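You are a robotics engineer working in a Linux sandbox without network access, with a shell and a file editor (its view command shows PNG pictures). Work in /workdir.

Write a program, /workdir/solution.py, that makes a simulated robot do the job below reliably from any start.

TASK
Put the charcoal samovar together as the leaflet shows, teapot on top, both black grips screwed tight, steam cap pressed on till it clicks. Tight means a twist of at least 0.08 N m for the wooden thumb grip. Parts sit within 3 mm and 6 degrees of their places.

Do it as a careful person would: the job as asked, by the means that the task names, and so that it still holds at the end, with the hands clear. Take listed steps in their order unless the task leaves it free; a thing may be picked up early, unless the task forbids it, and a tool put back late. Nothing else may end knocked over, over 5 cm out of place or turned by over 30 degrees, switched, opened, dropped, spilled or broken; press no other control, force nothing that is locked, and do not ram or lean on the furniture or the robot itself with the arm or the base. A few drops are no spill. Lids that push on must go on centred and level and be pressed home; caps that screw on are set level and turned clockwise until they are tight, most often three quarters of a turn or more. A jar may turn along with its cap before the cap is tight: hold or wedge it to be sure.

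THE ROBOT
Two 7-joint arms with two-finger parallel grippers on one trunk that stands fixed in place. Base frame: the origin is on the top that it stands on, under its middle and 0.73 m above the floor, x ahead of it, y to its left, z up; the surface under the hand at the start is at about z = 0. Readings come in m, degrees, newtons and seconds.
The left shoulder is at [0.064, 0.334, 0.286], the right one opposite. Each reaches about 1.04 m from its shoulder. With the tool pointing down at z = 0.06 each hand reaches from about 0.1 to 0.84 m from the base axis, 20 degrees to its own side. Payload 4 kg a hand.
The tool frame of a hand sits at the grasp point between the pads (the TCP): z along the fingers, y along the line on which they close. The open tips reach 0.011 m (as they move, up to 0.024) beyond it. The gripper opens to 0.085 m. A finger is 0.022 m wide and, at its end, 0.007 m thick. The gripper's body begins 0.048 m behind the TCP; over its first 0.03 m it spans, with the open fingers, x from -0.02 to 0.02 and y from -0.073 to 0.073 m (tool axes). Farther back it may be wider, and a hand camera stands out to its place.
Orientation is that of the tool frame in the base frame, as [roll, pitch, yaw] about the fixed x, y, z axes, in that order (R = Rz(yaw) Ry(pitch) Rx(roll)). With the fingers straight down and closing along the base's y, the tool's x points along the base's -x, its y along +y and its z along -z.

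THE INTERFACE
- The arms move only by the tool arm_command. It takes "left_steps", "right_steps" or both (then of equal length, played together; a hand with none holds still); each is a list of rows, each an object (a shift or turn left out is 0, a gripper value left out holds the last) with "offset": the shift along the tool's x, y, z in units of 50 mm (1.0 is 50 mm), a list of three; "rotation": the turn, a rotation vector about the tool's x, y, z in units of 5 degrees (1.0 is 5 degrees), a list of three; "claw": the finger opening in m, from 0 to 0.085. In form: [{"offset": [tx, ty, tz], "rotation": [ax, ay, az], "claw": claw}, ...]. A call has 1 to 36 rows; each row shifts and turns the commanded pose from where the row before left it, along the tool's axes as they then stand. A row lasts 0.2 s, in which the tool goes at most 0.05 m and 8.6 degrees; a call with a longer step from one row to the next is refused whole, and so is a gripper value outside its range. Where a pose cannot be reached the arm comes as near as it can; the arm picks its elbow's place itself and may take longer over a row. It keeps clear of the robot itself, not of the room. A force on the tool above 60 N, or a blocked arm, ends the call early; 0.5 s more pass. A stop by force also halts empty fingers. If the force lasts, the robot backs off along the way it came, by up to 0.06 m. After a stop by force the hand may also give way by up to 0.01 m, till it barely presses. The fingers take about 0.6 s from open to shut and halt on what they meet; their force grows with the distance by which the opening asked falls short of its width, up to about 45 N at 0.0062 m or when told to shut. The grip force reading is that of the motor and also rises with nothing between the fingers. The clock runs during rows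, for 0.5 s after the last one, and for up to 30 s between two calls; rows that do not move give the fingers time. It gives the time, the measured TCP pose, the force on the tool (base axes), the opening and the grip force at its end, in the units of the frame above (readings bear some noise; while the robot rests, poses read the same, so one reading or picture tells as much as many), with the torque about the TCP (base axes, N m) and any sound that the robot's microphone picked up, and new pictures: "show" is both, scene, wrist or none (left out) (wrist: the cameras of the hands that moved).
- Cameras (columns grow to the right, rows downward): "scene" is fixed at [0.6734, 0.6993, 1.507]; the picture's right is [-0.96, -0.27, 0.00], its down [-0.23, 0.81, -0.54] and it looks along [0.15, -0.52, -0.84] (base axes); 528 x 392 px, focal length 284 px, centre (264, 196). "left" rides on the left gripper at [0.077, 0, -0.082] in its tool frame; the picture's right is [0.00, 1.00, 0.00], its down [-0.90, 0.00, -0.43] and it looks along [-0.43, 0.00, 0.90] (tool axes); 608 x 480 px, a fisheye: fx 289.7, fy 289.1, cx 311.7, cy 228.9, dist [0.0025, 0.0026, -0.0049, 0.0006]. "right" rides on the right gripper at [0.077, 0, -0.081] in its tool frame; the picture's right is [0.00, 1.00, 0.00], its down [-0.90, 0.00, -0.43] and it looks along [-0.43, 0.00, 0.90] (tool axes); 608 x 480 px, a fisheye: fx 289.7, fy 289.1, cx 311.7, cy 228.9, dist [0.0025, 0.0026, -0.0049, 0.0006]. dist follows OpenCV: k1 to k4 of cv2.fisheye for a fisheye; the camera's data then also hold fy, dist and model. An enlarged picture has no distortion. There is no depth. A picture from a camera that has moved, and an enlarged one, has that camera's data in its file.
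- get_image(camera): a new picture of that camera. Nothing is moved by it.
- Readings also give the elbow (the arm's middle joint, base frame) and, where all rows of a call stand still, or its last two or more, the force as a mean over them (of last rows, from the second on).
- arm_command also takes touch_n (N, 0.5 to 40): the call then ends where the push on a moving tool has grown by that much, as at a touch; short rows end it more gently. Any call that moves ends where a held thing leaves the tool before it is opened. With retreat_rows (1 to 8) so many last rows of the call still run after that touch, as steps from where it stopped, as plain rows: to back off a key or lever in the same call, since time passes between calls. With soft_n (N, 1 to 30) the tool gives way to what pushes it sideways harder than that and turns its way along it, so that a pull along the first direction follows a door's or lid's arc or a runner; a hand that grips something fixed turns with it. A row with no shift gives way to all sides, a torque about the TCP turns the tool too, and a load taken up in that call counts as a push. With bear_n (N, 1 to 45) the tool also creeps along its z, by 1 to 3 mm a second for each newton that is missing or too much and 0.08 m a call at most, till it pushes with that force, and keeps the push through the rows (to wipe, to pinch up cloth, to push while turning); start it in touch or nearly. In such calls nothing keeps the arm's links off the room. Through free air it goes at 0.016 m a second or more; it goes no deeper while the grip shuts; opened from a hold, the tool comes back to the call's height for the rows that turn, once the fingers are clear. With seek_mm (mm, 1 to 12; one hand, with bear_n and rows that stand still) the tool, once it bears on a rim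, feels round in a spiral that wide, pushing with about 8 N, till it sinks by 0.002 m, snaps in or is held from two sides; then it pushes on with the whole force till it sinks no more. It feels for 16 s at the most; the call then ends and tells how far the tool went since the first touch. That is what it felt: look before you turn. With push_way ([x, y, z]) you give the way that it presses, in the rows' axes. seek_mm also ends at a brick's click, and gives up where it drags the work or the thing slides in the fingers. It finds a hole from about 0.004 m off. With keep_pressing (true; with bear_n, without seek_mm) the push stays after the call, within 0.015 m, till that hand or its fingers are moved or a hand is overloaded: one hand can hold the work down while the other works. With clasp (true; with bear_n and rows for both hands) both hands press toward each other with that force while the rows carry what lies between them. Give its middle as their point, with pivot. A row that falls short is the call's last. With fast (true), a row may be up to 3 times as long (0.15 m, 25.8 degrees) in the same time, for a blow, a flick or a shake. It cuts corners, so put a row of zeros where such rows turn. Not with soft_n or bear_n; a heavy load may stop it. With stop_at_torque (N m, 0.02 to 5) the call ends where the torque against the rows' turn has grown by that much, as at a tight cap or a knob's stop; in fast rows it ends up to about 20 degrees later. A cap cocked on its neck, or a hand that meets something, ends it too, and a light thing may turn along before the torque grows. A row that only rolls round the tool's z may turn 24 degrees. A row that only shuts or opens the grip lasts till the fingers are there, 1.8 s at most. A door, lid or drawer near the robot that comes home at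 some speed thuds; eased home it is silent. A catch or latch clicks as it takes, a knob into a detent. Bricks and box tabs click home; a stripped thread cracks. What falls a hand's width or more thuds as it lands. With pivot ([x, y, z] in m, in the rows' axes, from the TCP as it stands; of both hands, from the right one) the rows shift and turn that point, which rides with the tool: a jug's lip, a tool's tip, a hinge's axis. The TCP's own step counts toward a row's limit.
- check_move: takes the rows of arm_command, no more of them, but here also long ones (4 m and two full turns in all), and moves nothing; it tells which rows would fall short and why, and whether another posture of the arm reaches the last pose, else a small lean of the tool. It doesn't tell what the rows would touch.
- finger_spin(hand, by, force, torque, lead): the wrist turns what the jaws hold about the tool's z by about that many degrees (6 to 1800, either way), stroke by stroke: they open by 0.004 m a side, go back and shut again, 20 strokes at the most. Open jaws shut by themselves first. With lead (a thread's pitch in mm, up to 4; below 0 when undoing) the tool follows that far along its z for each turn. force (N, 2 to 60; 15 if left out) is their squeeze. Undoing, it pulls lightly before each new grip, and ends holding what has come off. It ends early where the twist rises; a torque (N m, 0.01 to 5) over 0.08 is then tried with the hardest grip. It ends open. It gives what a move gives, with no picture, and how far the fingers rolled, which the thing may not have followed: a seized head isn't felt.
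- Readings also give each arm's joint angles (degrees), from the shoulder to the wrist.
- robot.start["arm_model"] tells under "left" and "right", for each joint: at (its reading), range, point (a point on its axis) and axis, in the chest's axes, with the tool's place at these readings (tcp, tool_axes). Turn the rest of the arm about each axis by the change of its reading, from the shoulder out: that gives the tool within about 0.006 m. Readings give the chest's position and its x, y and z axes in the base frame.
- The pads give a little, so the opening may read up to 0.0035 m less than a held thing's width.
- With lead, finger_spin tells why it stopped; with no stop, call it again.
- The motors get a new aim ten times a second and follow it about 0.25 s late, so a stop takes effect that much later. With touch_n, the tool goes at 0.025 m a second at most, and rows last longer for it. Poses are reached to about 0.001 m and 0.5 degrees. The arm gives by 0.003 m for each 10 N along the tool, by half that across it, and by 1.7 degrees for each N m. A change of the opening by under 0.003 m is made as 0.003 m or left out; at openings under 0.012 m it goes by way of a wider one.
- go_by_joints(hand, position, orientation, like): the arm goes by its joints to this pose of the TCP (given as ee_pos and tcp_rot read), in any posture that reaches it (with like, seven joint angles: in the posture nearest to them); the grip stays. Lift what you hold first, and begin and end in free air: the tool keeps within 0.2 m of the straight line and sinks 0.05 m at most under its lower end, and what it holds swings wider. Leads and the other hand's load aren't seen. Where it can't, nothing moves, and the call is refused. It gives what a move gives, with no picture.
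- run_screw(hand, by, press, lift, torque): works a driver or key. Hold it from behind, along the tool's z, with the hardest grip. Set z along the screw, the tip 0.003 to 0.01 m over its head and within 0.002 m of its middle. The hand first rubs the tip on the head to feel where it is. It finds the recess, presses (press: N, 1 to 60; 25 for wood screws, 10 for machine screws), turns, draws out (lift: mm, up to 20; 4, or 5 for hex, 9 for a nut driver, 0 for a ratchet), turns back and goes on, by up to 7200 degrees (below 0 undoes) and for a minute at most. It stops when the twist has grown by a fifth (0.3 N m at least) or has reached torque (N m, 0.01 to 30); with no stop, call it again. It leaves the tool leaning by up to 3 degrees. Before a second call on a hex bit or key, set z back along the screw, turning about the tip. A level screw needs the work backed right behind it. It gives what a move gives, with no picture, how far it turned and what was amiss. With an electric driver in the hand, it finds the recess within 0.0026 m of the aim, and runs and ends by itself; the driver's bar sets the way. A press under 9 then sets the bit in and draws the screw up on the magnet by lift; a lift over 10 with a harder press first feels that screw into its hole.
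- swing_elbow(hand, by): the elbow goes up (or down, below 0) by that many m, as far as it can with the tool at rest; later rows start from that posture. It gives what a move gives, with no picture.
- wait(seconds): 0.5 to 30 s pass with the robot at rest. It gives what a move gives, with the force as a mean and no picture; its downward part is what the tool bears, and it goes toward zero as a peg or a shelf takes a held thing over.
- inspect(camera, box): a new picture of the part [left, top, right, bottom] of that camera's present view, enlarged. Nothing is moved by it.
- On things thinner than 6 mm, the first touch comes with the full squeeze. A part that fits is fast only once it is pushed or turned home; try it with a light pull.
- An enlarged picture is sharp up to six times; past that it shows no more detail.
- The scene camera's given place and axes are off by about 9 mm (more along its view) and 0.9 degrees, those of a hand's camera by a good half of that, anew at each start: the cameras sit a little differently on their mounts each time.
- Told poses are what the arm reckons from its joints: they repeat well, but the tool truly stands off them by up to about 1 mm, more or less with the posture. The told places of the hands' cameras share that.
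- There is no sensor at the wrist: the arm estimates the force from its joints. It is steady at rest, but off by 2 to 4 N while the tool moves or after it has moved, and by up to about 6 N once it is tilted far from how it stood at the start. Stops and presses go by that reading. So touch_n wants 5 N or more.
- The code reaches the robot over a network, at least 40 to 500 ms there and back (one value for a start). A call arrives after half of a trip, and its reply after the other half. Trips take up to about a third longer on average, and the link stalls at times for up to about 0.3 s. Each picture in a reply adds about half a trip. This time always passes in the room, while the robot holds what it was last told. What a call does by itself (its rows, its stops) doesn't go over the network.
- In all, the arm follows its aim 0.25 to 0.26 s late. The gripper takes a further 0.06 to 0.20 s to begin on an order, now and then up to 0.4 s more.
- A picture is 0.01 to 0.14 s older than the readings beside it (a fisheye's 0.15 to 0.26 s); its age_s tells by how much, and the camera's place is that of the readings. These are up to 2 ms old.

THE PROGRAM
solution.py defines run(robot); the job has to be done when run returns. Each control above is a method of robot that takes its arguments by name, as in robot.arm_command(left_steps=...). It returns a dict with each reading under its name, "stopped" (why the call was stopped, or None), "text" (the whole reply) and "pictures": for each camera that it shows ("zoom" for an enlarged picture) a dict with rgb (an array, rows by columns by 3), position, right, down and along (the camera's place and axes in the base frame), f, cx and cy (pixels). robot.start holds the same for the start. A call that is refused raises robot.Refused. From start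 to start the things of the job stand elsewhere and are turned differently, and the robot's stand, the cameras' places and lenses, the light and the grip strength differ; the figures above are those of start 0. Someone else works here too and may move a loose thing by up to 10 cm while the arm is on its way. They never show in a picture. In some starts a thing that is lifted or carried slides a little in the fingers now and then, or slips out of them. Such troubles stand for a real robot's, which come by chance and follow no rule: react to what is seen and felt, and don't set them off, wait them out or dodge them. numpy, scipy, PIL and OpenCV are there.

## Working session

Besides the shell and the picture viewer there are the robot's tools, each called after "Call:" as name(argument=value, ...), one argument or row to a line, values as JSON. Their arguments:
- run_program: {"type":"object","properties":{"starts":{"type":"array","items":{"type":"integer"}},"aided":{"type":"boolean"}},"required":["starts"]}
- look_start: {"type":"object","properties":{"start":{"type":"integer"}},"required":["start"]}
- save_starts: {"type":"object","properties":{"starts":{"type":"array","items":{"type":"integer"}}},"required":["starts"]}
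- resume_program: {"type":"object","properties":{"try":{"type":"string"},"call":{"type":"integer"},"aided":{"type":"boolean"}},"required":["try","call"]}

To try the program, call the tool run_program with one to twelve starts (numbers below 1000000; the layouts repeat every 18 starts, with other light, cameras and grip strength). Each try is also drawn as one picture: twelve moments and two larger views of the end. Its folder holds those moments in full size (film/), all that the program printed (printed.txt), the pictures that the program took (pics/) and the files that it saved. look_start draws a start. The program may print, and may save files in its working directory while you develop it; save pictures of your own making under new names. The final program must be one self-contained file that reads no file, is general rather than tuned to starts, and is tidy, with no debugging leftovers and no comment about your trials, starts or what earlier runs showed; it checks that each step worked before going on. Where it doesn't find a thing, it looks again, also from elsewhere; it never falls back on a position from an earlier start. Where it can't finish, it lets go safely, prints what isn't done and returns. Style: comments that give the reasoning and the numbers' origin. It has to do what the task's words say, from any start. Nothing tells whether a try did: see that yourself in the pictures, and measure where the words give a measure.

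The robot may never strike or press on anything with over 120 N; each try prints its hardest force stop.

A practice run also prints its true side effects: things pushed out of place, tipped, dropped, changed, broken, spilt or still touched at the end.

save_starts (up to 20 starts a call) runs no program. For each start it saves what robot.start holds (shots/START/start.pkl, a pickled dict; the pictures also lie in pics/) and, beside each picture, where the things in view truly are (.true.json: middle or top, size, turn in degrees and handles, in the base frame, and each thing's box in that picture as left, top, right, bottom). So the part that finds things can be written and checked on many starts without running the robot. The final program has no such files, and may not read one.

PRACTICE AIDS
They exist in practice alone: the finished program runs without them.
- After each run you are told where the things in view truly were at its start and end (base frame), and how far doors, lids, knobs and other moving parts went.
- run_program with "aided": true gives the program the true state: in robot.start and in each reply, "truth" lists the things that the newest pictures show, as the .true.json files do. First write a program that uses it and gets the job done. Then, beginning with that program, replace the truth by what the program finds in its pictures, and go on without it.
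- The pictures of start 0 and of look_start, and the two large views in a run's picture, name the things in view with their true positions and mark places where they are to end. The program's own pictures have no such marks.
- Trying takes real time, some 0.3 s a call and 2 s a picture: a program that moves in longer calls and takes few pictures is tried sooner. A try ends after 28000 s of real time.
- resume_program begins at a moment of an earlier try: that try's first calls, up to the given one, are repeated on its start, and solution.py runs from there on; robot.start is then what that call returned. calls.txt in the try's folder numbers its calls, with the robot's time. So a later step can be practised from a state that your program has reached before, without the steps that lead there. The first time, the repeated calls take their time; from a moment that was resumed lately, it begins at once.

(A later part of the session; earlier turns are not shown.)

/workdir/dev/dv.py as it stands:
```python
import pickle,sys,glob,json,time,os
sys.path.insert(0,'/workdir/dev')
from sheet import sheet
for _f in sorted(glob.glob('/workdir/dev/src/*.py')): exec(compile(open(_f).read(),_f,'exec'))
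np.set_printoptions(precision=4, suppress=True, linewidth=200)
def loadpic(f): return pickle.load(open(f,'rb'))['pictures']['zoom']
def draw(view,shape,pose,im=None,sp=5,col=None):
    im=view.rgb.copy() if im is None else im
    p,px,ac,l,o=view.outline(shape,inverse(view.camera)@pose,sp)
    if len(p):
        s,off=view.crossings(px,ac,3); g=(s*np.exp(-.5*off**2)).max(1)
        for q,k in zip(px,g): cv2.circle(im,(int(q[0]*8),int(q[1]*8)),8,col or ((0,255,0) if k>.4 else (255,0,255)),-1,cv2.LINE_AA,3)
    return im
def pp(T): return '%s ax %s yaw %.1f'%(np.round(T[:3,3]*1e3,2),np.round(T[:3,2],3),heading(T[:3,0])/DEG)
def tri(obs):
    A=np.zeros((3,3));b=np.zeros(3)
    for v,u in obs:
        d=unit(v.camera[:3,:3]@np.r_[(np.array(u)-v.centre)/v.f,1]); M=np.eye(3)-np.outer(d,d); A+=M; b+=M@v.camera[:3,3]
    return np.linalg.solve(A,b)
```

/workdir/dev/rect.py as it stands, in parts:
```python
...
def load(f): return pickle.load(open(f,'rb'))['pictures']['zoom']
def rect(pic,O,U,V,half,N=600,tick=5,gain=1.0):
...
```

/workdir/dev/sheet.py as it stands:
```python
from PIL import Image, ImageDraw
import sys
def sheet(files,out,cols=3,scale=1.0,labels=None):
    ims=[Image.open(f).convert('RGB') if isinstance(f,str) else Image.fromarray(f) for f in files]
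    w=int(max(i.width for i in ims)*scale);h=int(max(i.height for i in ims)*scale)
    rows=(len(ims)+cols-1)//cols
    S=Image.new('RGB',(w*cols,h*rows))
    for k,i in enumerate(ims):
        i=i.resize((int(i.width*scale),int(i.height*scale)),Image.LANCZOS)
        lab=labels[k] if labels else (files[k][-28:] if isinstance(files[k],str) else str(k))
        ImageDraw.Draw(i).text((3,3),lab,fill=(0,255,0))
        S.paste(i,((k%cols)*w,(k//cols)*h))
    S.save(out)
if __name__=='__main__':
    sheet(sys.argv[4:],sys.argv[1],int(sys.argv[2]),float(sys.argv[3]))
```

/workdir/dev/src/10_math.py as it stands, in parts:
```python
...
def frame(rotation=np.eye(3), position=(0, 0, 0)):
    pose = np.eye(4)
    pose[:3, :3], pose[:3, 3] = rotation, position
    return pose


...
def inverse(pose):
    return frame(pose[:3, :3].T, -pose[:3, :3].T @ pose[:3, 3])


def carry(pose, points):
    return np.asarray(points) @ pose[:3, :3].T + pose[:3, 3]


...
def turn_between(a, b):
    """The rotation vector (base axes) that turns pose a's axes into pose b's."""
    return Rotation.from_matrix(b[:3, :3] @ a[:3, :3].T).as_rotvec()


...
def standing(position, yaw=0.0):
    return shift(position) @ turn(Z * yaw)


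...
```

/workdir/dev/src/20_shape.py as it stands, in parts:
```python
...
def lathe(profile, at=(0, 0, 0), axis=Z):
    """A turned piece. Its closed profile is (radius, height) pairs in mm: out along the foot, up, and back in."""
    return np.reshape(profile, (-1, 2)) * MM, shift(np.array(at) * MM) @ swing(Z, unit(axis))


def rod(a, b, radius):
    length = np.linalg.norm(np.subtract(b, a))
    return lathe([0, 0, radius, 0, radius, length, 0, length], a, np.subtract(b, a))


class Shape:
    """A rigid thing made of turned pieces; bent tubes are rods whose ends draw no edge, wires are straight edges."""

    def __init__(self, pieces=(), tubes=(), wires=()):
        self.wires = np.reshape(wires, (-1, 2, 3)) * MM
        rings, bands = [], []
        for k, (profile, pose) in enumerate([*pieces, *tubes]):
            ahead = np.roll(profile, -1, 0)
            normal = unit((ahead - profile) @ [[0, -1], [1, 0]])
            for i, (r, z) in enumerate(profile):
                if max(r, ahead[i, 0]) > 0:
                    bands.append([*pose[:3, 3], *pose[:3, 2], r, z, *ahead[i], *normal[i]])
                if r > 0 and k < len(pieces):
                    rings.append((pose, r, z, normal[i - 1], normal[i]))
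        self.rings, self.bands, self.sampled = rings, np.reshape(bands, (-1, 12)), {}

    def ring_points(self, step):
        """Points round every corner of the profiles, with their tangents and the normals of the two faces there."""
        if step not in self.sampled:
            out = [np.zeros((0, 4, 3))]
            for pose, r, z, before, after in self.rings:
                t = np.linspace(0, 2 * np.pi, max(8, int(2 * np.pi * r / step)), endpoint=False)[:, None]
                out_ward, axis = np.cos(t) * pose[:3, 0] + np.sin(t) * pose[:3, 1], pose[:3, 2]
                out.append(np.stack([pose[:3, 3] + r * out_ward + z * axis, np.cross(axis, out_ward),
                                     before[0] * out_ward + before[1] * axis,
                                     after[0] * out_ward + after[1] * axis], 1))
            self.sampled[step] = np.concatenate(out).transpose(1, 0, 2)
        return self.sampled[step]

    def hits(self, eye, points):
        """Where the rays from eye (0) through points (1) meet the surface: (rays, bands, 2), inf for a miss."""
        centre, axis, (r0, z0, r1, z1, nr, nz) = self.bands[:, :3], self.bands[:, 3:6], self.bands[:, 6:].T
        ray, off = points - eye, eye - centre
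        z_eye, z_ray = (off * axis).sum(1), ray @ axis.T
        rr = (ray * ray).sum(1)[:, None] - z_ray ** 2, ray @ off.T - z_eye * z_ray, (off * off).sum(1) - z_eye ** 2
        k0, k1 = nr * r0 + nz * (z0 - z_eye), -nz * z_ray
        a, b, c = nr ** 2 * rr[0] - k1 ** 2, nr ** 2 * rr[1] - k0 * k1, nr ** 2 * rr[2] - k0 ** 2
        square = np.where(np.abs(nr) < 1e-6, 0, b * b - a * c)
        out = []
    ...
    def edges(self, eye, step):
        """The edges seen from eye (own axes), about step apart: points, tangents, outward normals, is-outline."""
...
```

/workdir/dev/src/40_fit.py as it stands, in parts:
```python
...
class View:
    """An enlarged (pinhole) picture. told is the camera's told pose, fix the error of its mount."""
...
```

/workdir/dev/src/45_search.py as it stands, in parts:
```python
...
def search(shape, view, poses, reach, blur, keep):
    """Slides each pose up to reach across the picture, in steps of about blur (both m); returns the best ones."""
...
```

Call:
run_program(
  starts=[11],
  aided=true,
)

```text
start 11: the program ran to its end; ended at 37 s after 31 calls; force stops 0; side effects: none; picture: runs/010_start11/film.png
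truly, at the start (base frame, m): charcoal samovar middle [0.476, -0.045, 0.112], turned 131.0 degrees; tap key middle [0.701, -0.183, 0.042], turned 73.0 degrees; ring cover middle [0.572, -0.247, 0.025], turned 134.0 degrees; chimney damper middle [0.766, -0.361, 0.025], turned -1.0 degrees; teapot crown middle [0.28, 0.23, 0.035], turned 126.0 degrees; brewing teapot middle [0.203, 0.161, 0.045], turned 132.0 degrees; leaf infuser middle [0.263, 0.006, 0.031], turned -32.0 degrees; teapot cover middle [0.22, 0.34, 0.027], turned 53.0 degrees; wooden thumb grip middle [0.793, -0.184, 0.025], turned 92.0 degrees; wooden thumb grip middle [0.649, -0.159, 0.025], turned 165.0 degrees; steam cap middle [0.6, -0.423, 0.021], turned 168.0 degrees; samovar leaflet middle [0.403, -0.541, 0.133], turned 127.0 degrees; samovar board middle [0.449, -0.04, 0.018], turned 134.0 degrees
truly, at the end (base frame, m): charcoal samovar middle [0.476, -0.045, 0.112], turned 131.0 degrees; tap key middle [0.701, -0.183, 0.042], turned 73.0 degrees; ring cover middle [0.572, -0.247, 0.025], turned 134.0 degrees; chimney damper middle [0.766, -0.361, 0.025], turned -1.0 degrees; teapot crown middle [0.28, 0.23, 0.035], turned 126.0 degrees; brewing teapot middle [0.203, 0.161, 0.045], turned 132.0 degrees; leaf infuser middle [0.263, 0.006, 0.031], turned -32.0 degrees; teapot cover middle [0.22, 0.34, 0.027], turned 53.0 degrees; wooden thumb grip middle [0.793, -0.184, 0.025], turned 92.0 degrees; wooden thumb grip middle [0.649, -0.159, 0.025], turned 165.0 degrees; steam cap middle [0.6, -0.423, 0.021], turned 168.0 degrees; samovar board middle [0.449, -0.04, 0.018], turned 134.0 degrees
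left t 2.9 to [0.44 0.4  0.38] err mm [0.1 0.2 0.5] deg [-0.2 -0.1 -0. ] F [-0.7, -1.0, 0.9] op 0.0851 J [-53.0, 17.7, -58.9, 80.6, 14.9, 90.0, 175.4]
go right 10.2 [ 0.4534 -0.0647  0.36  ] err [ 0.1  0.2 -0.1] want [ 50.  23.  26.  69. -10.  90.  -6.] got [48.9, 23.1, 24.6, 69.1, -9.4, 89.9, -5.9] None
right t 11.5 to [ 0.4534 -0.0647  0.26  ] err mm [-0.5  0.1 -0.3] deg [-0.2  0.2  0.2] F [0.3, -0.1, 0.5] op 0.0851 J [48.8, 25.4, 22.8, 84.1, -10.0, 72.7, -4.8]
```

```bash
cd /workdir && export OMP_NUM_THREADS=1 && cat > dev/t3.py <<'EOF'
exec(open('dev/dv.py').read())
A,out=pickle.load(open('runs/010_start11/t.pkl','rb'))
sh=Shape([lathe([68,80,71.5,80,71.5,151,73.5,153,73.5,155,72,157,72,165,68,165]),lathe([15.8,80,19,80,19,200,15.8,200])])
T=standing(A+[0,0,.012]); v=View(out[0][2]); T=search(sh,v,[T],.02,.001,1)[0]; T,s,l=fit(sh,[v],T,[.01]*3+[.05,.05,0]); print(s)
rows=[]
for c,(p,R),pic in out:
    v=View(pic); T1,s,l=fit(sh,[v],T,[.003]*3+[.01,.01,0],(4,3,2,2,1.5,1,1))
    tool=v.told@inverse(MOUNT)
    rows.append(np.r_[(p-c)*1e3,(tool[:3,3]-c)*1e3,carry(T1,[0,0,.2])*1e3,turn_between(frame(out[0][1][1]),frame(R))/DEG,turn_between(View(out[0][2]).told,v.told)/DEG])
rows=np.array(rows); rows-=rows.mean(0); np.set_printoptions(precision=2)
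print('reading-cmd | camtool-cmd | chimney by told cam | rot reading | rot cam'); print(rows); print(rows.std(0))
EOF
python dev/t3.py
```

```text
0.8103172352625373
reading-cmd | camtool-cmd | chimney by told cam | rot reading | rot cam
[[-0.2  -0.12 -0.04 -0.32 -0.24 -0.24 -0.06  0.06 -0.18 -0.06  0.08  0.11 -0.07  0.08  0.11]
 [-0.12  0.41 -0.21  0.05  0.46 -0.1   0.11 -0.08  0.09 -0.06  0.08  0.11 -0.08  0.09  0.12]
 [ 0.7  -0.07  0.13  0.68  0.09  0.14  0.01  0.11  0.02 -0.06  0.08  0.11 -0.08  0.08  0.1 ]
 [ 0.41 -0.04 -0.1   0.59 -0.05 -0.01  0.05  0.09  0.17 -0.06  0.08  0.11 -0.06  0.07  0.11]
 [-0.11 -0.15  0.11 -0.35 -0.36  0.33 -0.1  -0.12  0.23 -0.06  0.08  0.11 -0.07  0.09  0.11]
 [ 0.35  0.38  0.41  0.23  0.55  0.42 -0.16  0.01  0.03 -0.06  0.08  0.11 -0.07  0.08  0.12]
 [-0.35  0.41 -0.28 -0.34  0.38 -0.29  0.02  0.05  0.19 -0.06  0.08  0.11 -0.08  0.06  0.1 ]
 [-0.01  0.07 -0.06  0.16  0.06 -0.25  0.2   0.02 -0.08 -0.15  0.04  0.11 -0.07  0.08  0.1 ]
 [ 0.12  0.04 -0.61  0.09 -0.08 -0.19 -0.03 -0.1   0.13 -0.06  0.08  0.11 -0.07  0.09  0.11]
 [-0.24 -0.33  0.13 -0.17 -0.47  0.15  0.   -0.06 -0.    0.14 -0.17 -0.19  0.14 -0.15 -0.19]
 [ 0.49 -0.29  0.32  0.43  0.15  0.07  0.03  0.26 -0.19  0.1  -0.08 -0.19  0.12 -0.13 -0.21]
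 [-0.23 -0.   -0.09 -0.39 -0.16 -0.14 -0.11 -0.15 -0.11  0.1  -0.08 -0.19  0.13 -0.13 -0.19]
 [-0.32 -0.27  0.05 -0.12 -0.14 -0.06  0.07 -0.04 -0.19  0.14 -0.17 -0.19  0.13 -0.17 -0.18]
 [-0.5  -0.05  0.25 -0.55 -0.2   0.18 -0.02 -0.05 -0.1   0.14 -0.17 -0.19  0.13 -0.14 -0.21]]
[0.35 0.24 0.25 0.37 0.29 0.21 0.09 0.11 0.14 0.1  0.1  0.14 0.1  0.11 0.15]
```

```bash
cd /workdir
cat > dev/src/10_math.py <<'EOF'
import itertools
from collections import namedtuple

import cv2
import numpy as np
from scipy.spatial.transform import Rotation

MM = 0.001
DEG = np.pi / 180
X, Y, Z = np.eye(3)


class Trouble(Exception):
    """A step did not go as planned; another look and another attempt may mend it."""


# ---------------------------------------------------------------- rigid motions (4 x 4 matrices, metres, radians)

def unit(v):
    v = np.asarray(v, float)
    return v / (np.linalg.norm(v, axis=-1, keepdims=True) + 1e-12)


def frame(rotation=np.eye(3), position=(0, 0, 0)):
    """A pose, or a stack of poses if either argument is a stack."""
    pose = np.zeros(np.broadcast_shapes(np.shape(rotation)[:-2], np.shape(position)[:-1]) + (4, 4))
    pose[..., :3, :3], pose[..., :3, 3], pose[..., 3, 3] = rotation, position, 1
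    return pose


def shift(v):
    return frame(position=v)


def turn(vector):
    return frame(Rotation.from_rotvec(vector).as_matrix())


def raised(pose, height):
    return shift(np.multiply.outer(height, Z)) @ pose


def inverse(pose):
    return np.linalg.inv(pose)


def carry(pose, points):
    """Points as moved by a pose, or by each of a stack of poses."""
    if pose.ndim > 2:
        return np.asarray(points) @ pose[..., :3, :3].swapaxes(-1, -2) + pose[..., None, :3, 3]
    return np.asarray(points) @ pose[:3, :3].T + pose[:3, 3]


def nudge(x):
    """The small motion with shift x[:3] and rotation vector x[3:6]."""
    return frame(cv2.Rodrigues(np.asarray(x[3:6], float))[0], x[:3])


def rotation_vector(pose):
    return Rotation.from_matrix(pose[..., :3, :3]).as_rotvec()


def swing(a, b):
    """The smallest turn that takes direction a to direction b."""
    axis = np.cross(a, b)
    if np.linalg.norm(axis) < 1e-9:
        axis = np.cross(a, X if abs(a[0]) < 0.9 else Y)
    return turn(unit(axis) * angle_between(a, b))


def angle_between(a, b):
    return np.arccos(np.clip((unit(a) * unit(b)).sum(-1), -1, 1))


def heading(v):
    return np.arctan2(v[..., 1], v[..., 0])


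def level(angle):
    return np.stack([np.cos(angle), np.sin(angle), np.zeros_like(angle)], -1)


def wrap(angle):
    return (angle + np.pi) % (2 * np.pi) - np.pi


def standing(position, yaw=0.0):
    return shift(position) @ turn(np.multiply.outer(yaw, Z))


def spins(count):
    """Turns about z that divide the full circle evenly."""
    return standing((0, 0, 0), np.arange(count) * 2 * np.pi / count)


def apart(a, b):
    """The distance of two places as seen from above."""
    return np.linalg.norm((np.asarray(a) - b)[..., :2], axis=-1)


EOF
python - <<'EOF'
import re
p='/workdir/dev/src/20_shape.py'
s=open(p).read()
s=s.replace('''class Shape:
    """A rigid thing made of turned pieces; bent tubes are rods whose ends draw no edge, wires are straight edges."""

    def __init__(self, pieces=(), tubes=(), wires=()):
        self.wires = np.reshape(wires, (-1, 2, 3)) * MM
        rings, bands = [], []
        for k, (profile, pose) in enumerate([*pieces, *tubes]):
''','''def bent_rod(corners, radius):
    return [rod(a, b, radius) for a, b in zip(corners, corners[1:])]


def block(low, high, pose=np.eye(4)):
    """A box between two opposite corners (mm), as half its size and the pose of its middle."""
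    return np.subtract(high, low) * MM / 2, pose @ shift(np.add(high, low) * MM / 2)


FAR = 30 * MM  # gaps wider than this are all alike


class Shape:
    """A rigid thing of turned pieces, tubes (their ends draw no edge), wires (edges only) and blocks (bulk only)."""

    def __init__(self, pieces=(), tubes=(), wires=(), blocks=()):
        self.pieces, self.wires, self.blocks = [*pieces, *tubes], np.reshape(wires, (-1, 2, 3)) * MM, blocks
        rings, bands = [], []
        cloud = [carry(pose, half * np.array(list(itertools.product((-1, 1), repeat=3)))) for half, pose in blocks]
        for k, (profile, pose) in enumerate(self.pieces):
            cloud += [carry(pose, r * level(np.arange(0, 2 * np.pi, min(0.008 / r, 0.5))) + z * Z)
                      for r, z in profile if r > 0]
''')
s=s.replace('''        self.rings, self.bands, self.sampled = rings, np.reshape(bands, (-1, 12)), {}
''','''        self.rings, self.bands, self.sampled = rings, np.reshape(bands, (-1, 12)), {}
        self.cloud = np.concatenate(cloud)
        self.low, self.high = self.cloud.min(0), self.cloud.max(0)
        self.middle = (self.low + self.high) / 2
        self.radius = np.linalg.norm(self.cloud - self.middle, axis=1).max()

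    def distance(self, points):
        """How far points (own axes) are outside the shape, up to FAR; below zero inside."""
        gap = np.full(len(points), FAR)
        near = np.flatnonzero(((points > self.low - FAR) & (points < self.high + FAR)).all(1))
        for profile, pose in self.pieces if len(near) else ():
            x, y, z = ((points[near] - pose[:3, 3]) @ pose[:3, :3]).T
            flat = np.column_stack([np.hypot(x, y), z])
            close = ((flat > profile.min(0) - FAR) & (flat < profile.max(0) + FAR)).all(1)
            (dr, dz), (run_r, run_z) = flat[close].T[..., None] - profile.T[:, None], (np.roll(profile, -1, 0) - profile).T
            s = np.clip((dr * run_r + dz * run_z) / (run_r ** 2 + run_z ** 2), 0, 1)
            walls_beyond = (((dz < 0) != (dz < run_z)) & ((dr * run_z < dz * run_r) == (run_z > 0))).sum(1)
            here = np.hypot(dr - s * run_r, dz - s * run_z).min(1) * (1 - 2 * (walls_beyond % 2))
            gap[near[close]] = np.minimum(gap[near[close]], here)
        for half, pose in self.blocks:
            over = np.abs((points[near] - pose[:3, 3]) @ pose[:3, :3]) - half
            gap[near] = np.minimum(gap[near], np.linalg.norm(np.maximum(over, 0), axis=1) + np.minimum(over.max(1), 0))
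        return gap
''')
open(p,'w').write(s)
EOF
sed -n 1,70p dev/src/20_shape.py | head -5; grep -n "turn_between" -r dev/src
```

```text
# ---------------------------------------------------------------- shapes and the edges that they show

def lathe(profile, at=(0, 0, 0), axis=Z):
    """A turned piece. Its closed profile is (radius, height) pairs in mm: out along the foot, up, and back in."""
```

```bash
cd /workdir && cat dev/t1.py dev/rect.py; python dev/sheet.py viz/a.png 3 0.95 runs/008_start29/r_body_1.png runs/005_start0/z_body_0.png runs/005_start0/z_body_1.png runs/007_start11/z_body_0.png runs/007_start11/z_pot_0.png runs/007_start11/z_pot_1.png
```

```text
exec(open('dev/rect.py').read().split("if __name__")[0])
Q=np.array([.4865,0,.4165]); ims=[]
ex,ez=np.array([1.,0,0]),np.array([0,0,1.])
for n in ['g90_85','g90_20','gw0']:
    ims.append(rect(load(f'runs/006_start11/{n}.pkl'),Q+[0,0,0.06 if n=='gw0' else 0.04],ex,ez,.11 if n=='gw0' else .08,tick=10))
import cv2
x,d,P=pickle.load(open('viz/cal8b.pkl','rb'))
def fixed(f,m):
    p=dict(load(f)); R=np.c_[p['right'],p['down'],p['along']]; p['position']=p['position']+R@m[:3]; p['right'],p['down'],p['along']=(R@Rot.from_rotvec(m[3:]).as_matrix()).T; return p
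a=np.radians(132); u=np.array([np.cos(a),np.sin(a),0])
ims.append(rect(fixed('runs/008_start29/l_pot_0.pkl',x[12:18]),np.array([.203,.161,.012+.04]),u,ez,.08,tick=10))
ims.append(rect(fixed('runs/008_start29/l_pot_2.pkl',x[12:18]),np.array([.203,.161,.078]),u,np.cross(ez,u),.08,tick=10))
ims.append(rect(fixed('runs/008_start29/r_cover_0.pkl',x[6:12]),np.array([.572,-.247,.012+.019]),np.array([np.cos(2.339),np.sin(2.339),0]),np.array([-np.sin(2.339),np.cos(2.339),0]),.08,tick=10))
sheet(ims,'viz/a.png',3)
exec(open('dev/xlib.py').read())
import sys; sys.path.insert(0,'dev')
from sheet import sheet
def load(f): return pickle.load(open(f,'rb'))['pictures']['zoom']
def rect(pic,O,U,V,half,N=600,tick=5,gain=1.0):
    g=(np.arange(N)-N/2+.5)/N*2*half; a,b=np.meshgrid(g,-g)
    uv=project(pic,O+a.reshape(-1,1)*U+b.reshape(-1,1)*V).reshape(N,N,2).astype('f4')-0.5
    im=cv2.remap(pic['rgb'],uv[...,0],uv[...,1],cv2.INTER_CUBIC); im=(255*(im/255.)**0.7).astype('u1')
    ov=im.copy(); k=int(half*1000/tick)
    for i in range(-k,k+1):
        c=int(round(N/2+i*tick/1000/half*N/2))
        cv2.line(ov,(c,0),(c,N),(0,255,255),1); cv2.line(ov,(0,c),(N,c),(0,255,255),1)
    im=cv2.addWeighted(im,.75,ov,.25,0)
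    for i in range(-k,k+1):
        c=int(round(N/2+i*tick/1000/half*N/2))
        cv2.putText(im,str(i*tick),(c-8,N-5),0,.35,(255,255,0)); cv2.putText(im,str(-i*tick),(2,c+4),0,.35,(255,255,0))
    return im
if __name__=='__main__':
    Q=np.array([.42,0,.33]); ims=[]
    for n,h in [('key',.035),('cap',.015),('grip',.018),('cover',.08),('inf',.032),('crown',.035)]:
        ims.append(rect(load(f'runs/007_start11/s0_{n}.pkl'),Q,np.array([1.,0,0]),np.array([0,0,1.]),h,tick=10 if n=='cover' else 5))
    sheet(ims,'viz/a.png',3)
```

View /workdir/viz/a.png

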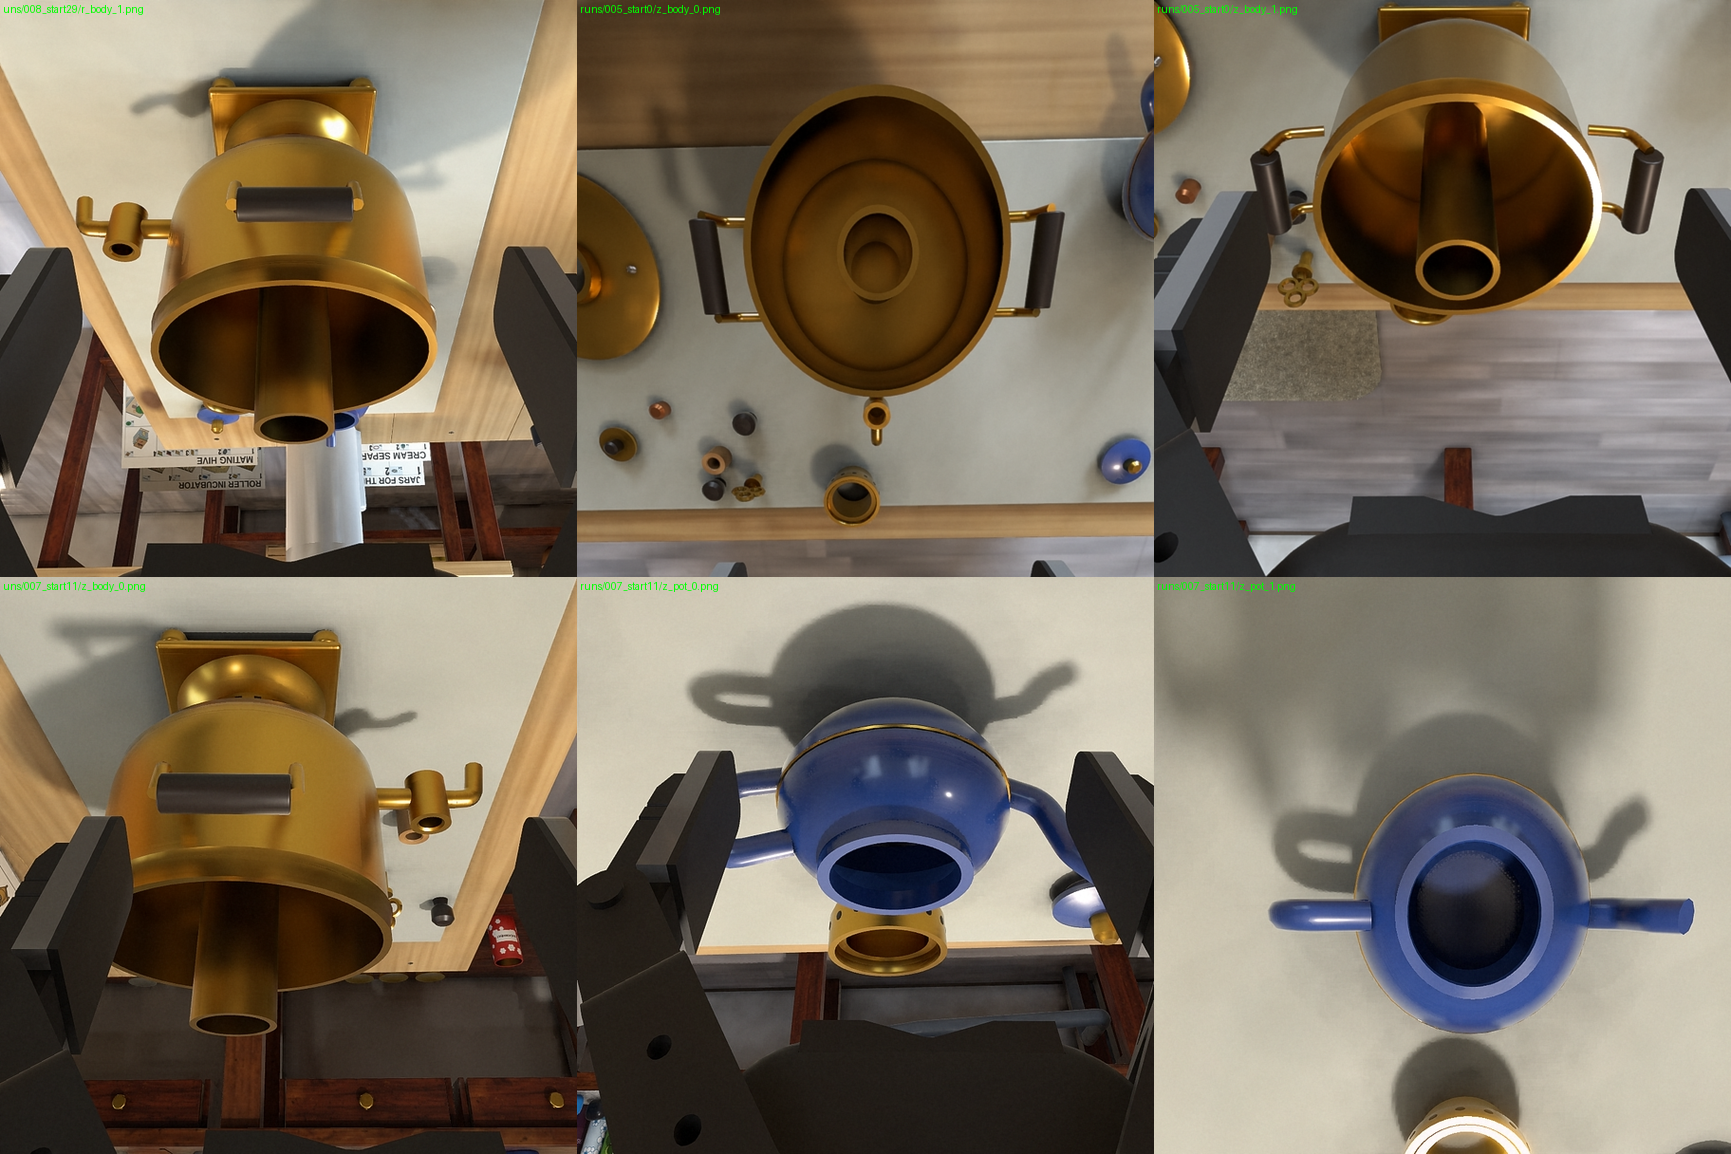

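```bash
cd /workdir && export OMP_NUM_THREADS=1 && cat > dev/t1.py <<'EOF'
exec(open('dev/rect.py').read().split("if __name__")[0])
ims=[]; ez=np.array([0,0,1.])
x,d,P=pickle.load(open('viz/cal8b.pkl','rb')); print(x[:6],d,P)
def fixed(f,m):
    p=dict(load(f)); R=np.c_[p['right'],p['down'],p['along']]; p['position']=p['position']+R@m[:3]; p['right'],p['down'],p['along']=(R@Rot.from_rotvec(m[3:]).as_matrix()).T; return p
A=P[:3,3]; ux,uy=P[:3,0],P[:3,1]
ims.append(rect(fixed('runs/008_start29/r_body_1.pkl',x[6:12]),A+[0,0,.1],uy,ez,.14,N=800,tick=10))
ims.append(rect(fixed('runs/008_start29/r_body_1.pkl',x[6:12]),A+[0,0,.014],uy,-ux,.08,N=800,tick=10))
a=np.radians(132); u=np.array([np.cos(a),np.sin(a),0])
ims.append(rect(fixed('runs/008_start29/l_pot_0.pkl',x[12:18]),np.array([.203,.161,.012+.04]),u,ez,.08,N=800,tick=10))
ims.append(rect(fixed('runs/008_start29/r_cal_0.pkl',x[6:12]),A+[0,0,.135],ux,uy,.14,N=800,tick=10))
sheet(ims,'viz/a.png',2)
EOF
python dev/t1.py
```

```text
[-0.0005 -0.0002  0.      0.     -0.     -0.0055] {'ro': np.float64(71.81133476505697), 'ri': np.float64(67.72480750757788), 'zr': np.float64(164.84740069741602), 'co': np.float64(19.02265639926722), 'ci': np.float64(15.705262096094392), 'zc': 200, 'hx': np.float64(97.97400737013407), 'hz': np.float64(144.9956127876257), 'hr': np.float64(7.134307414889428), 'hl': np.float64(23.658910558562567), 'rb': np.float64(73.3267662705943), 'h1': np.float64(11.434357056442316), 'h2': np.float64(11.83489466162802), 'wall': np.float64(71.29545384613277), 'cf': 0, 'sy': np.float64(99.92942754506609), 'sz': np.float64(97.82527406429553), 'so': np.float64(10.946538135926097), 'si': np.float64(6.126883463055387), 'sc': np.float64(7.185123362087041), 'sb': np.float64(69.67973995330956)} [[-0.6481 -0.7615  0.      0.4525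]
 [ 0.7615 -0.6481 -0.     -0.0655]
 [ 0.      0.      1.      0.012 ]
 [ 0.      0.      0.      1.    ]]
```

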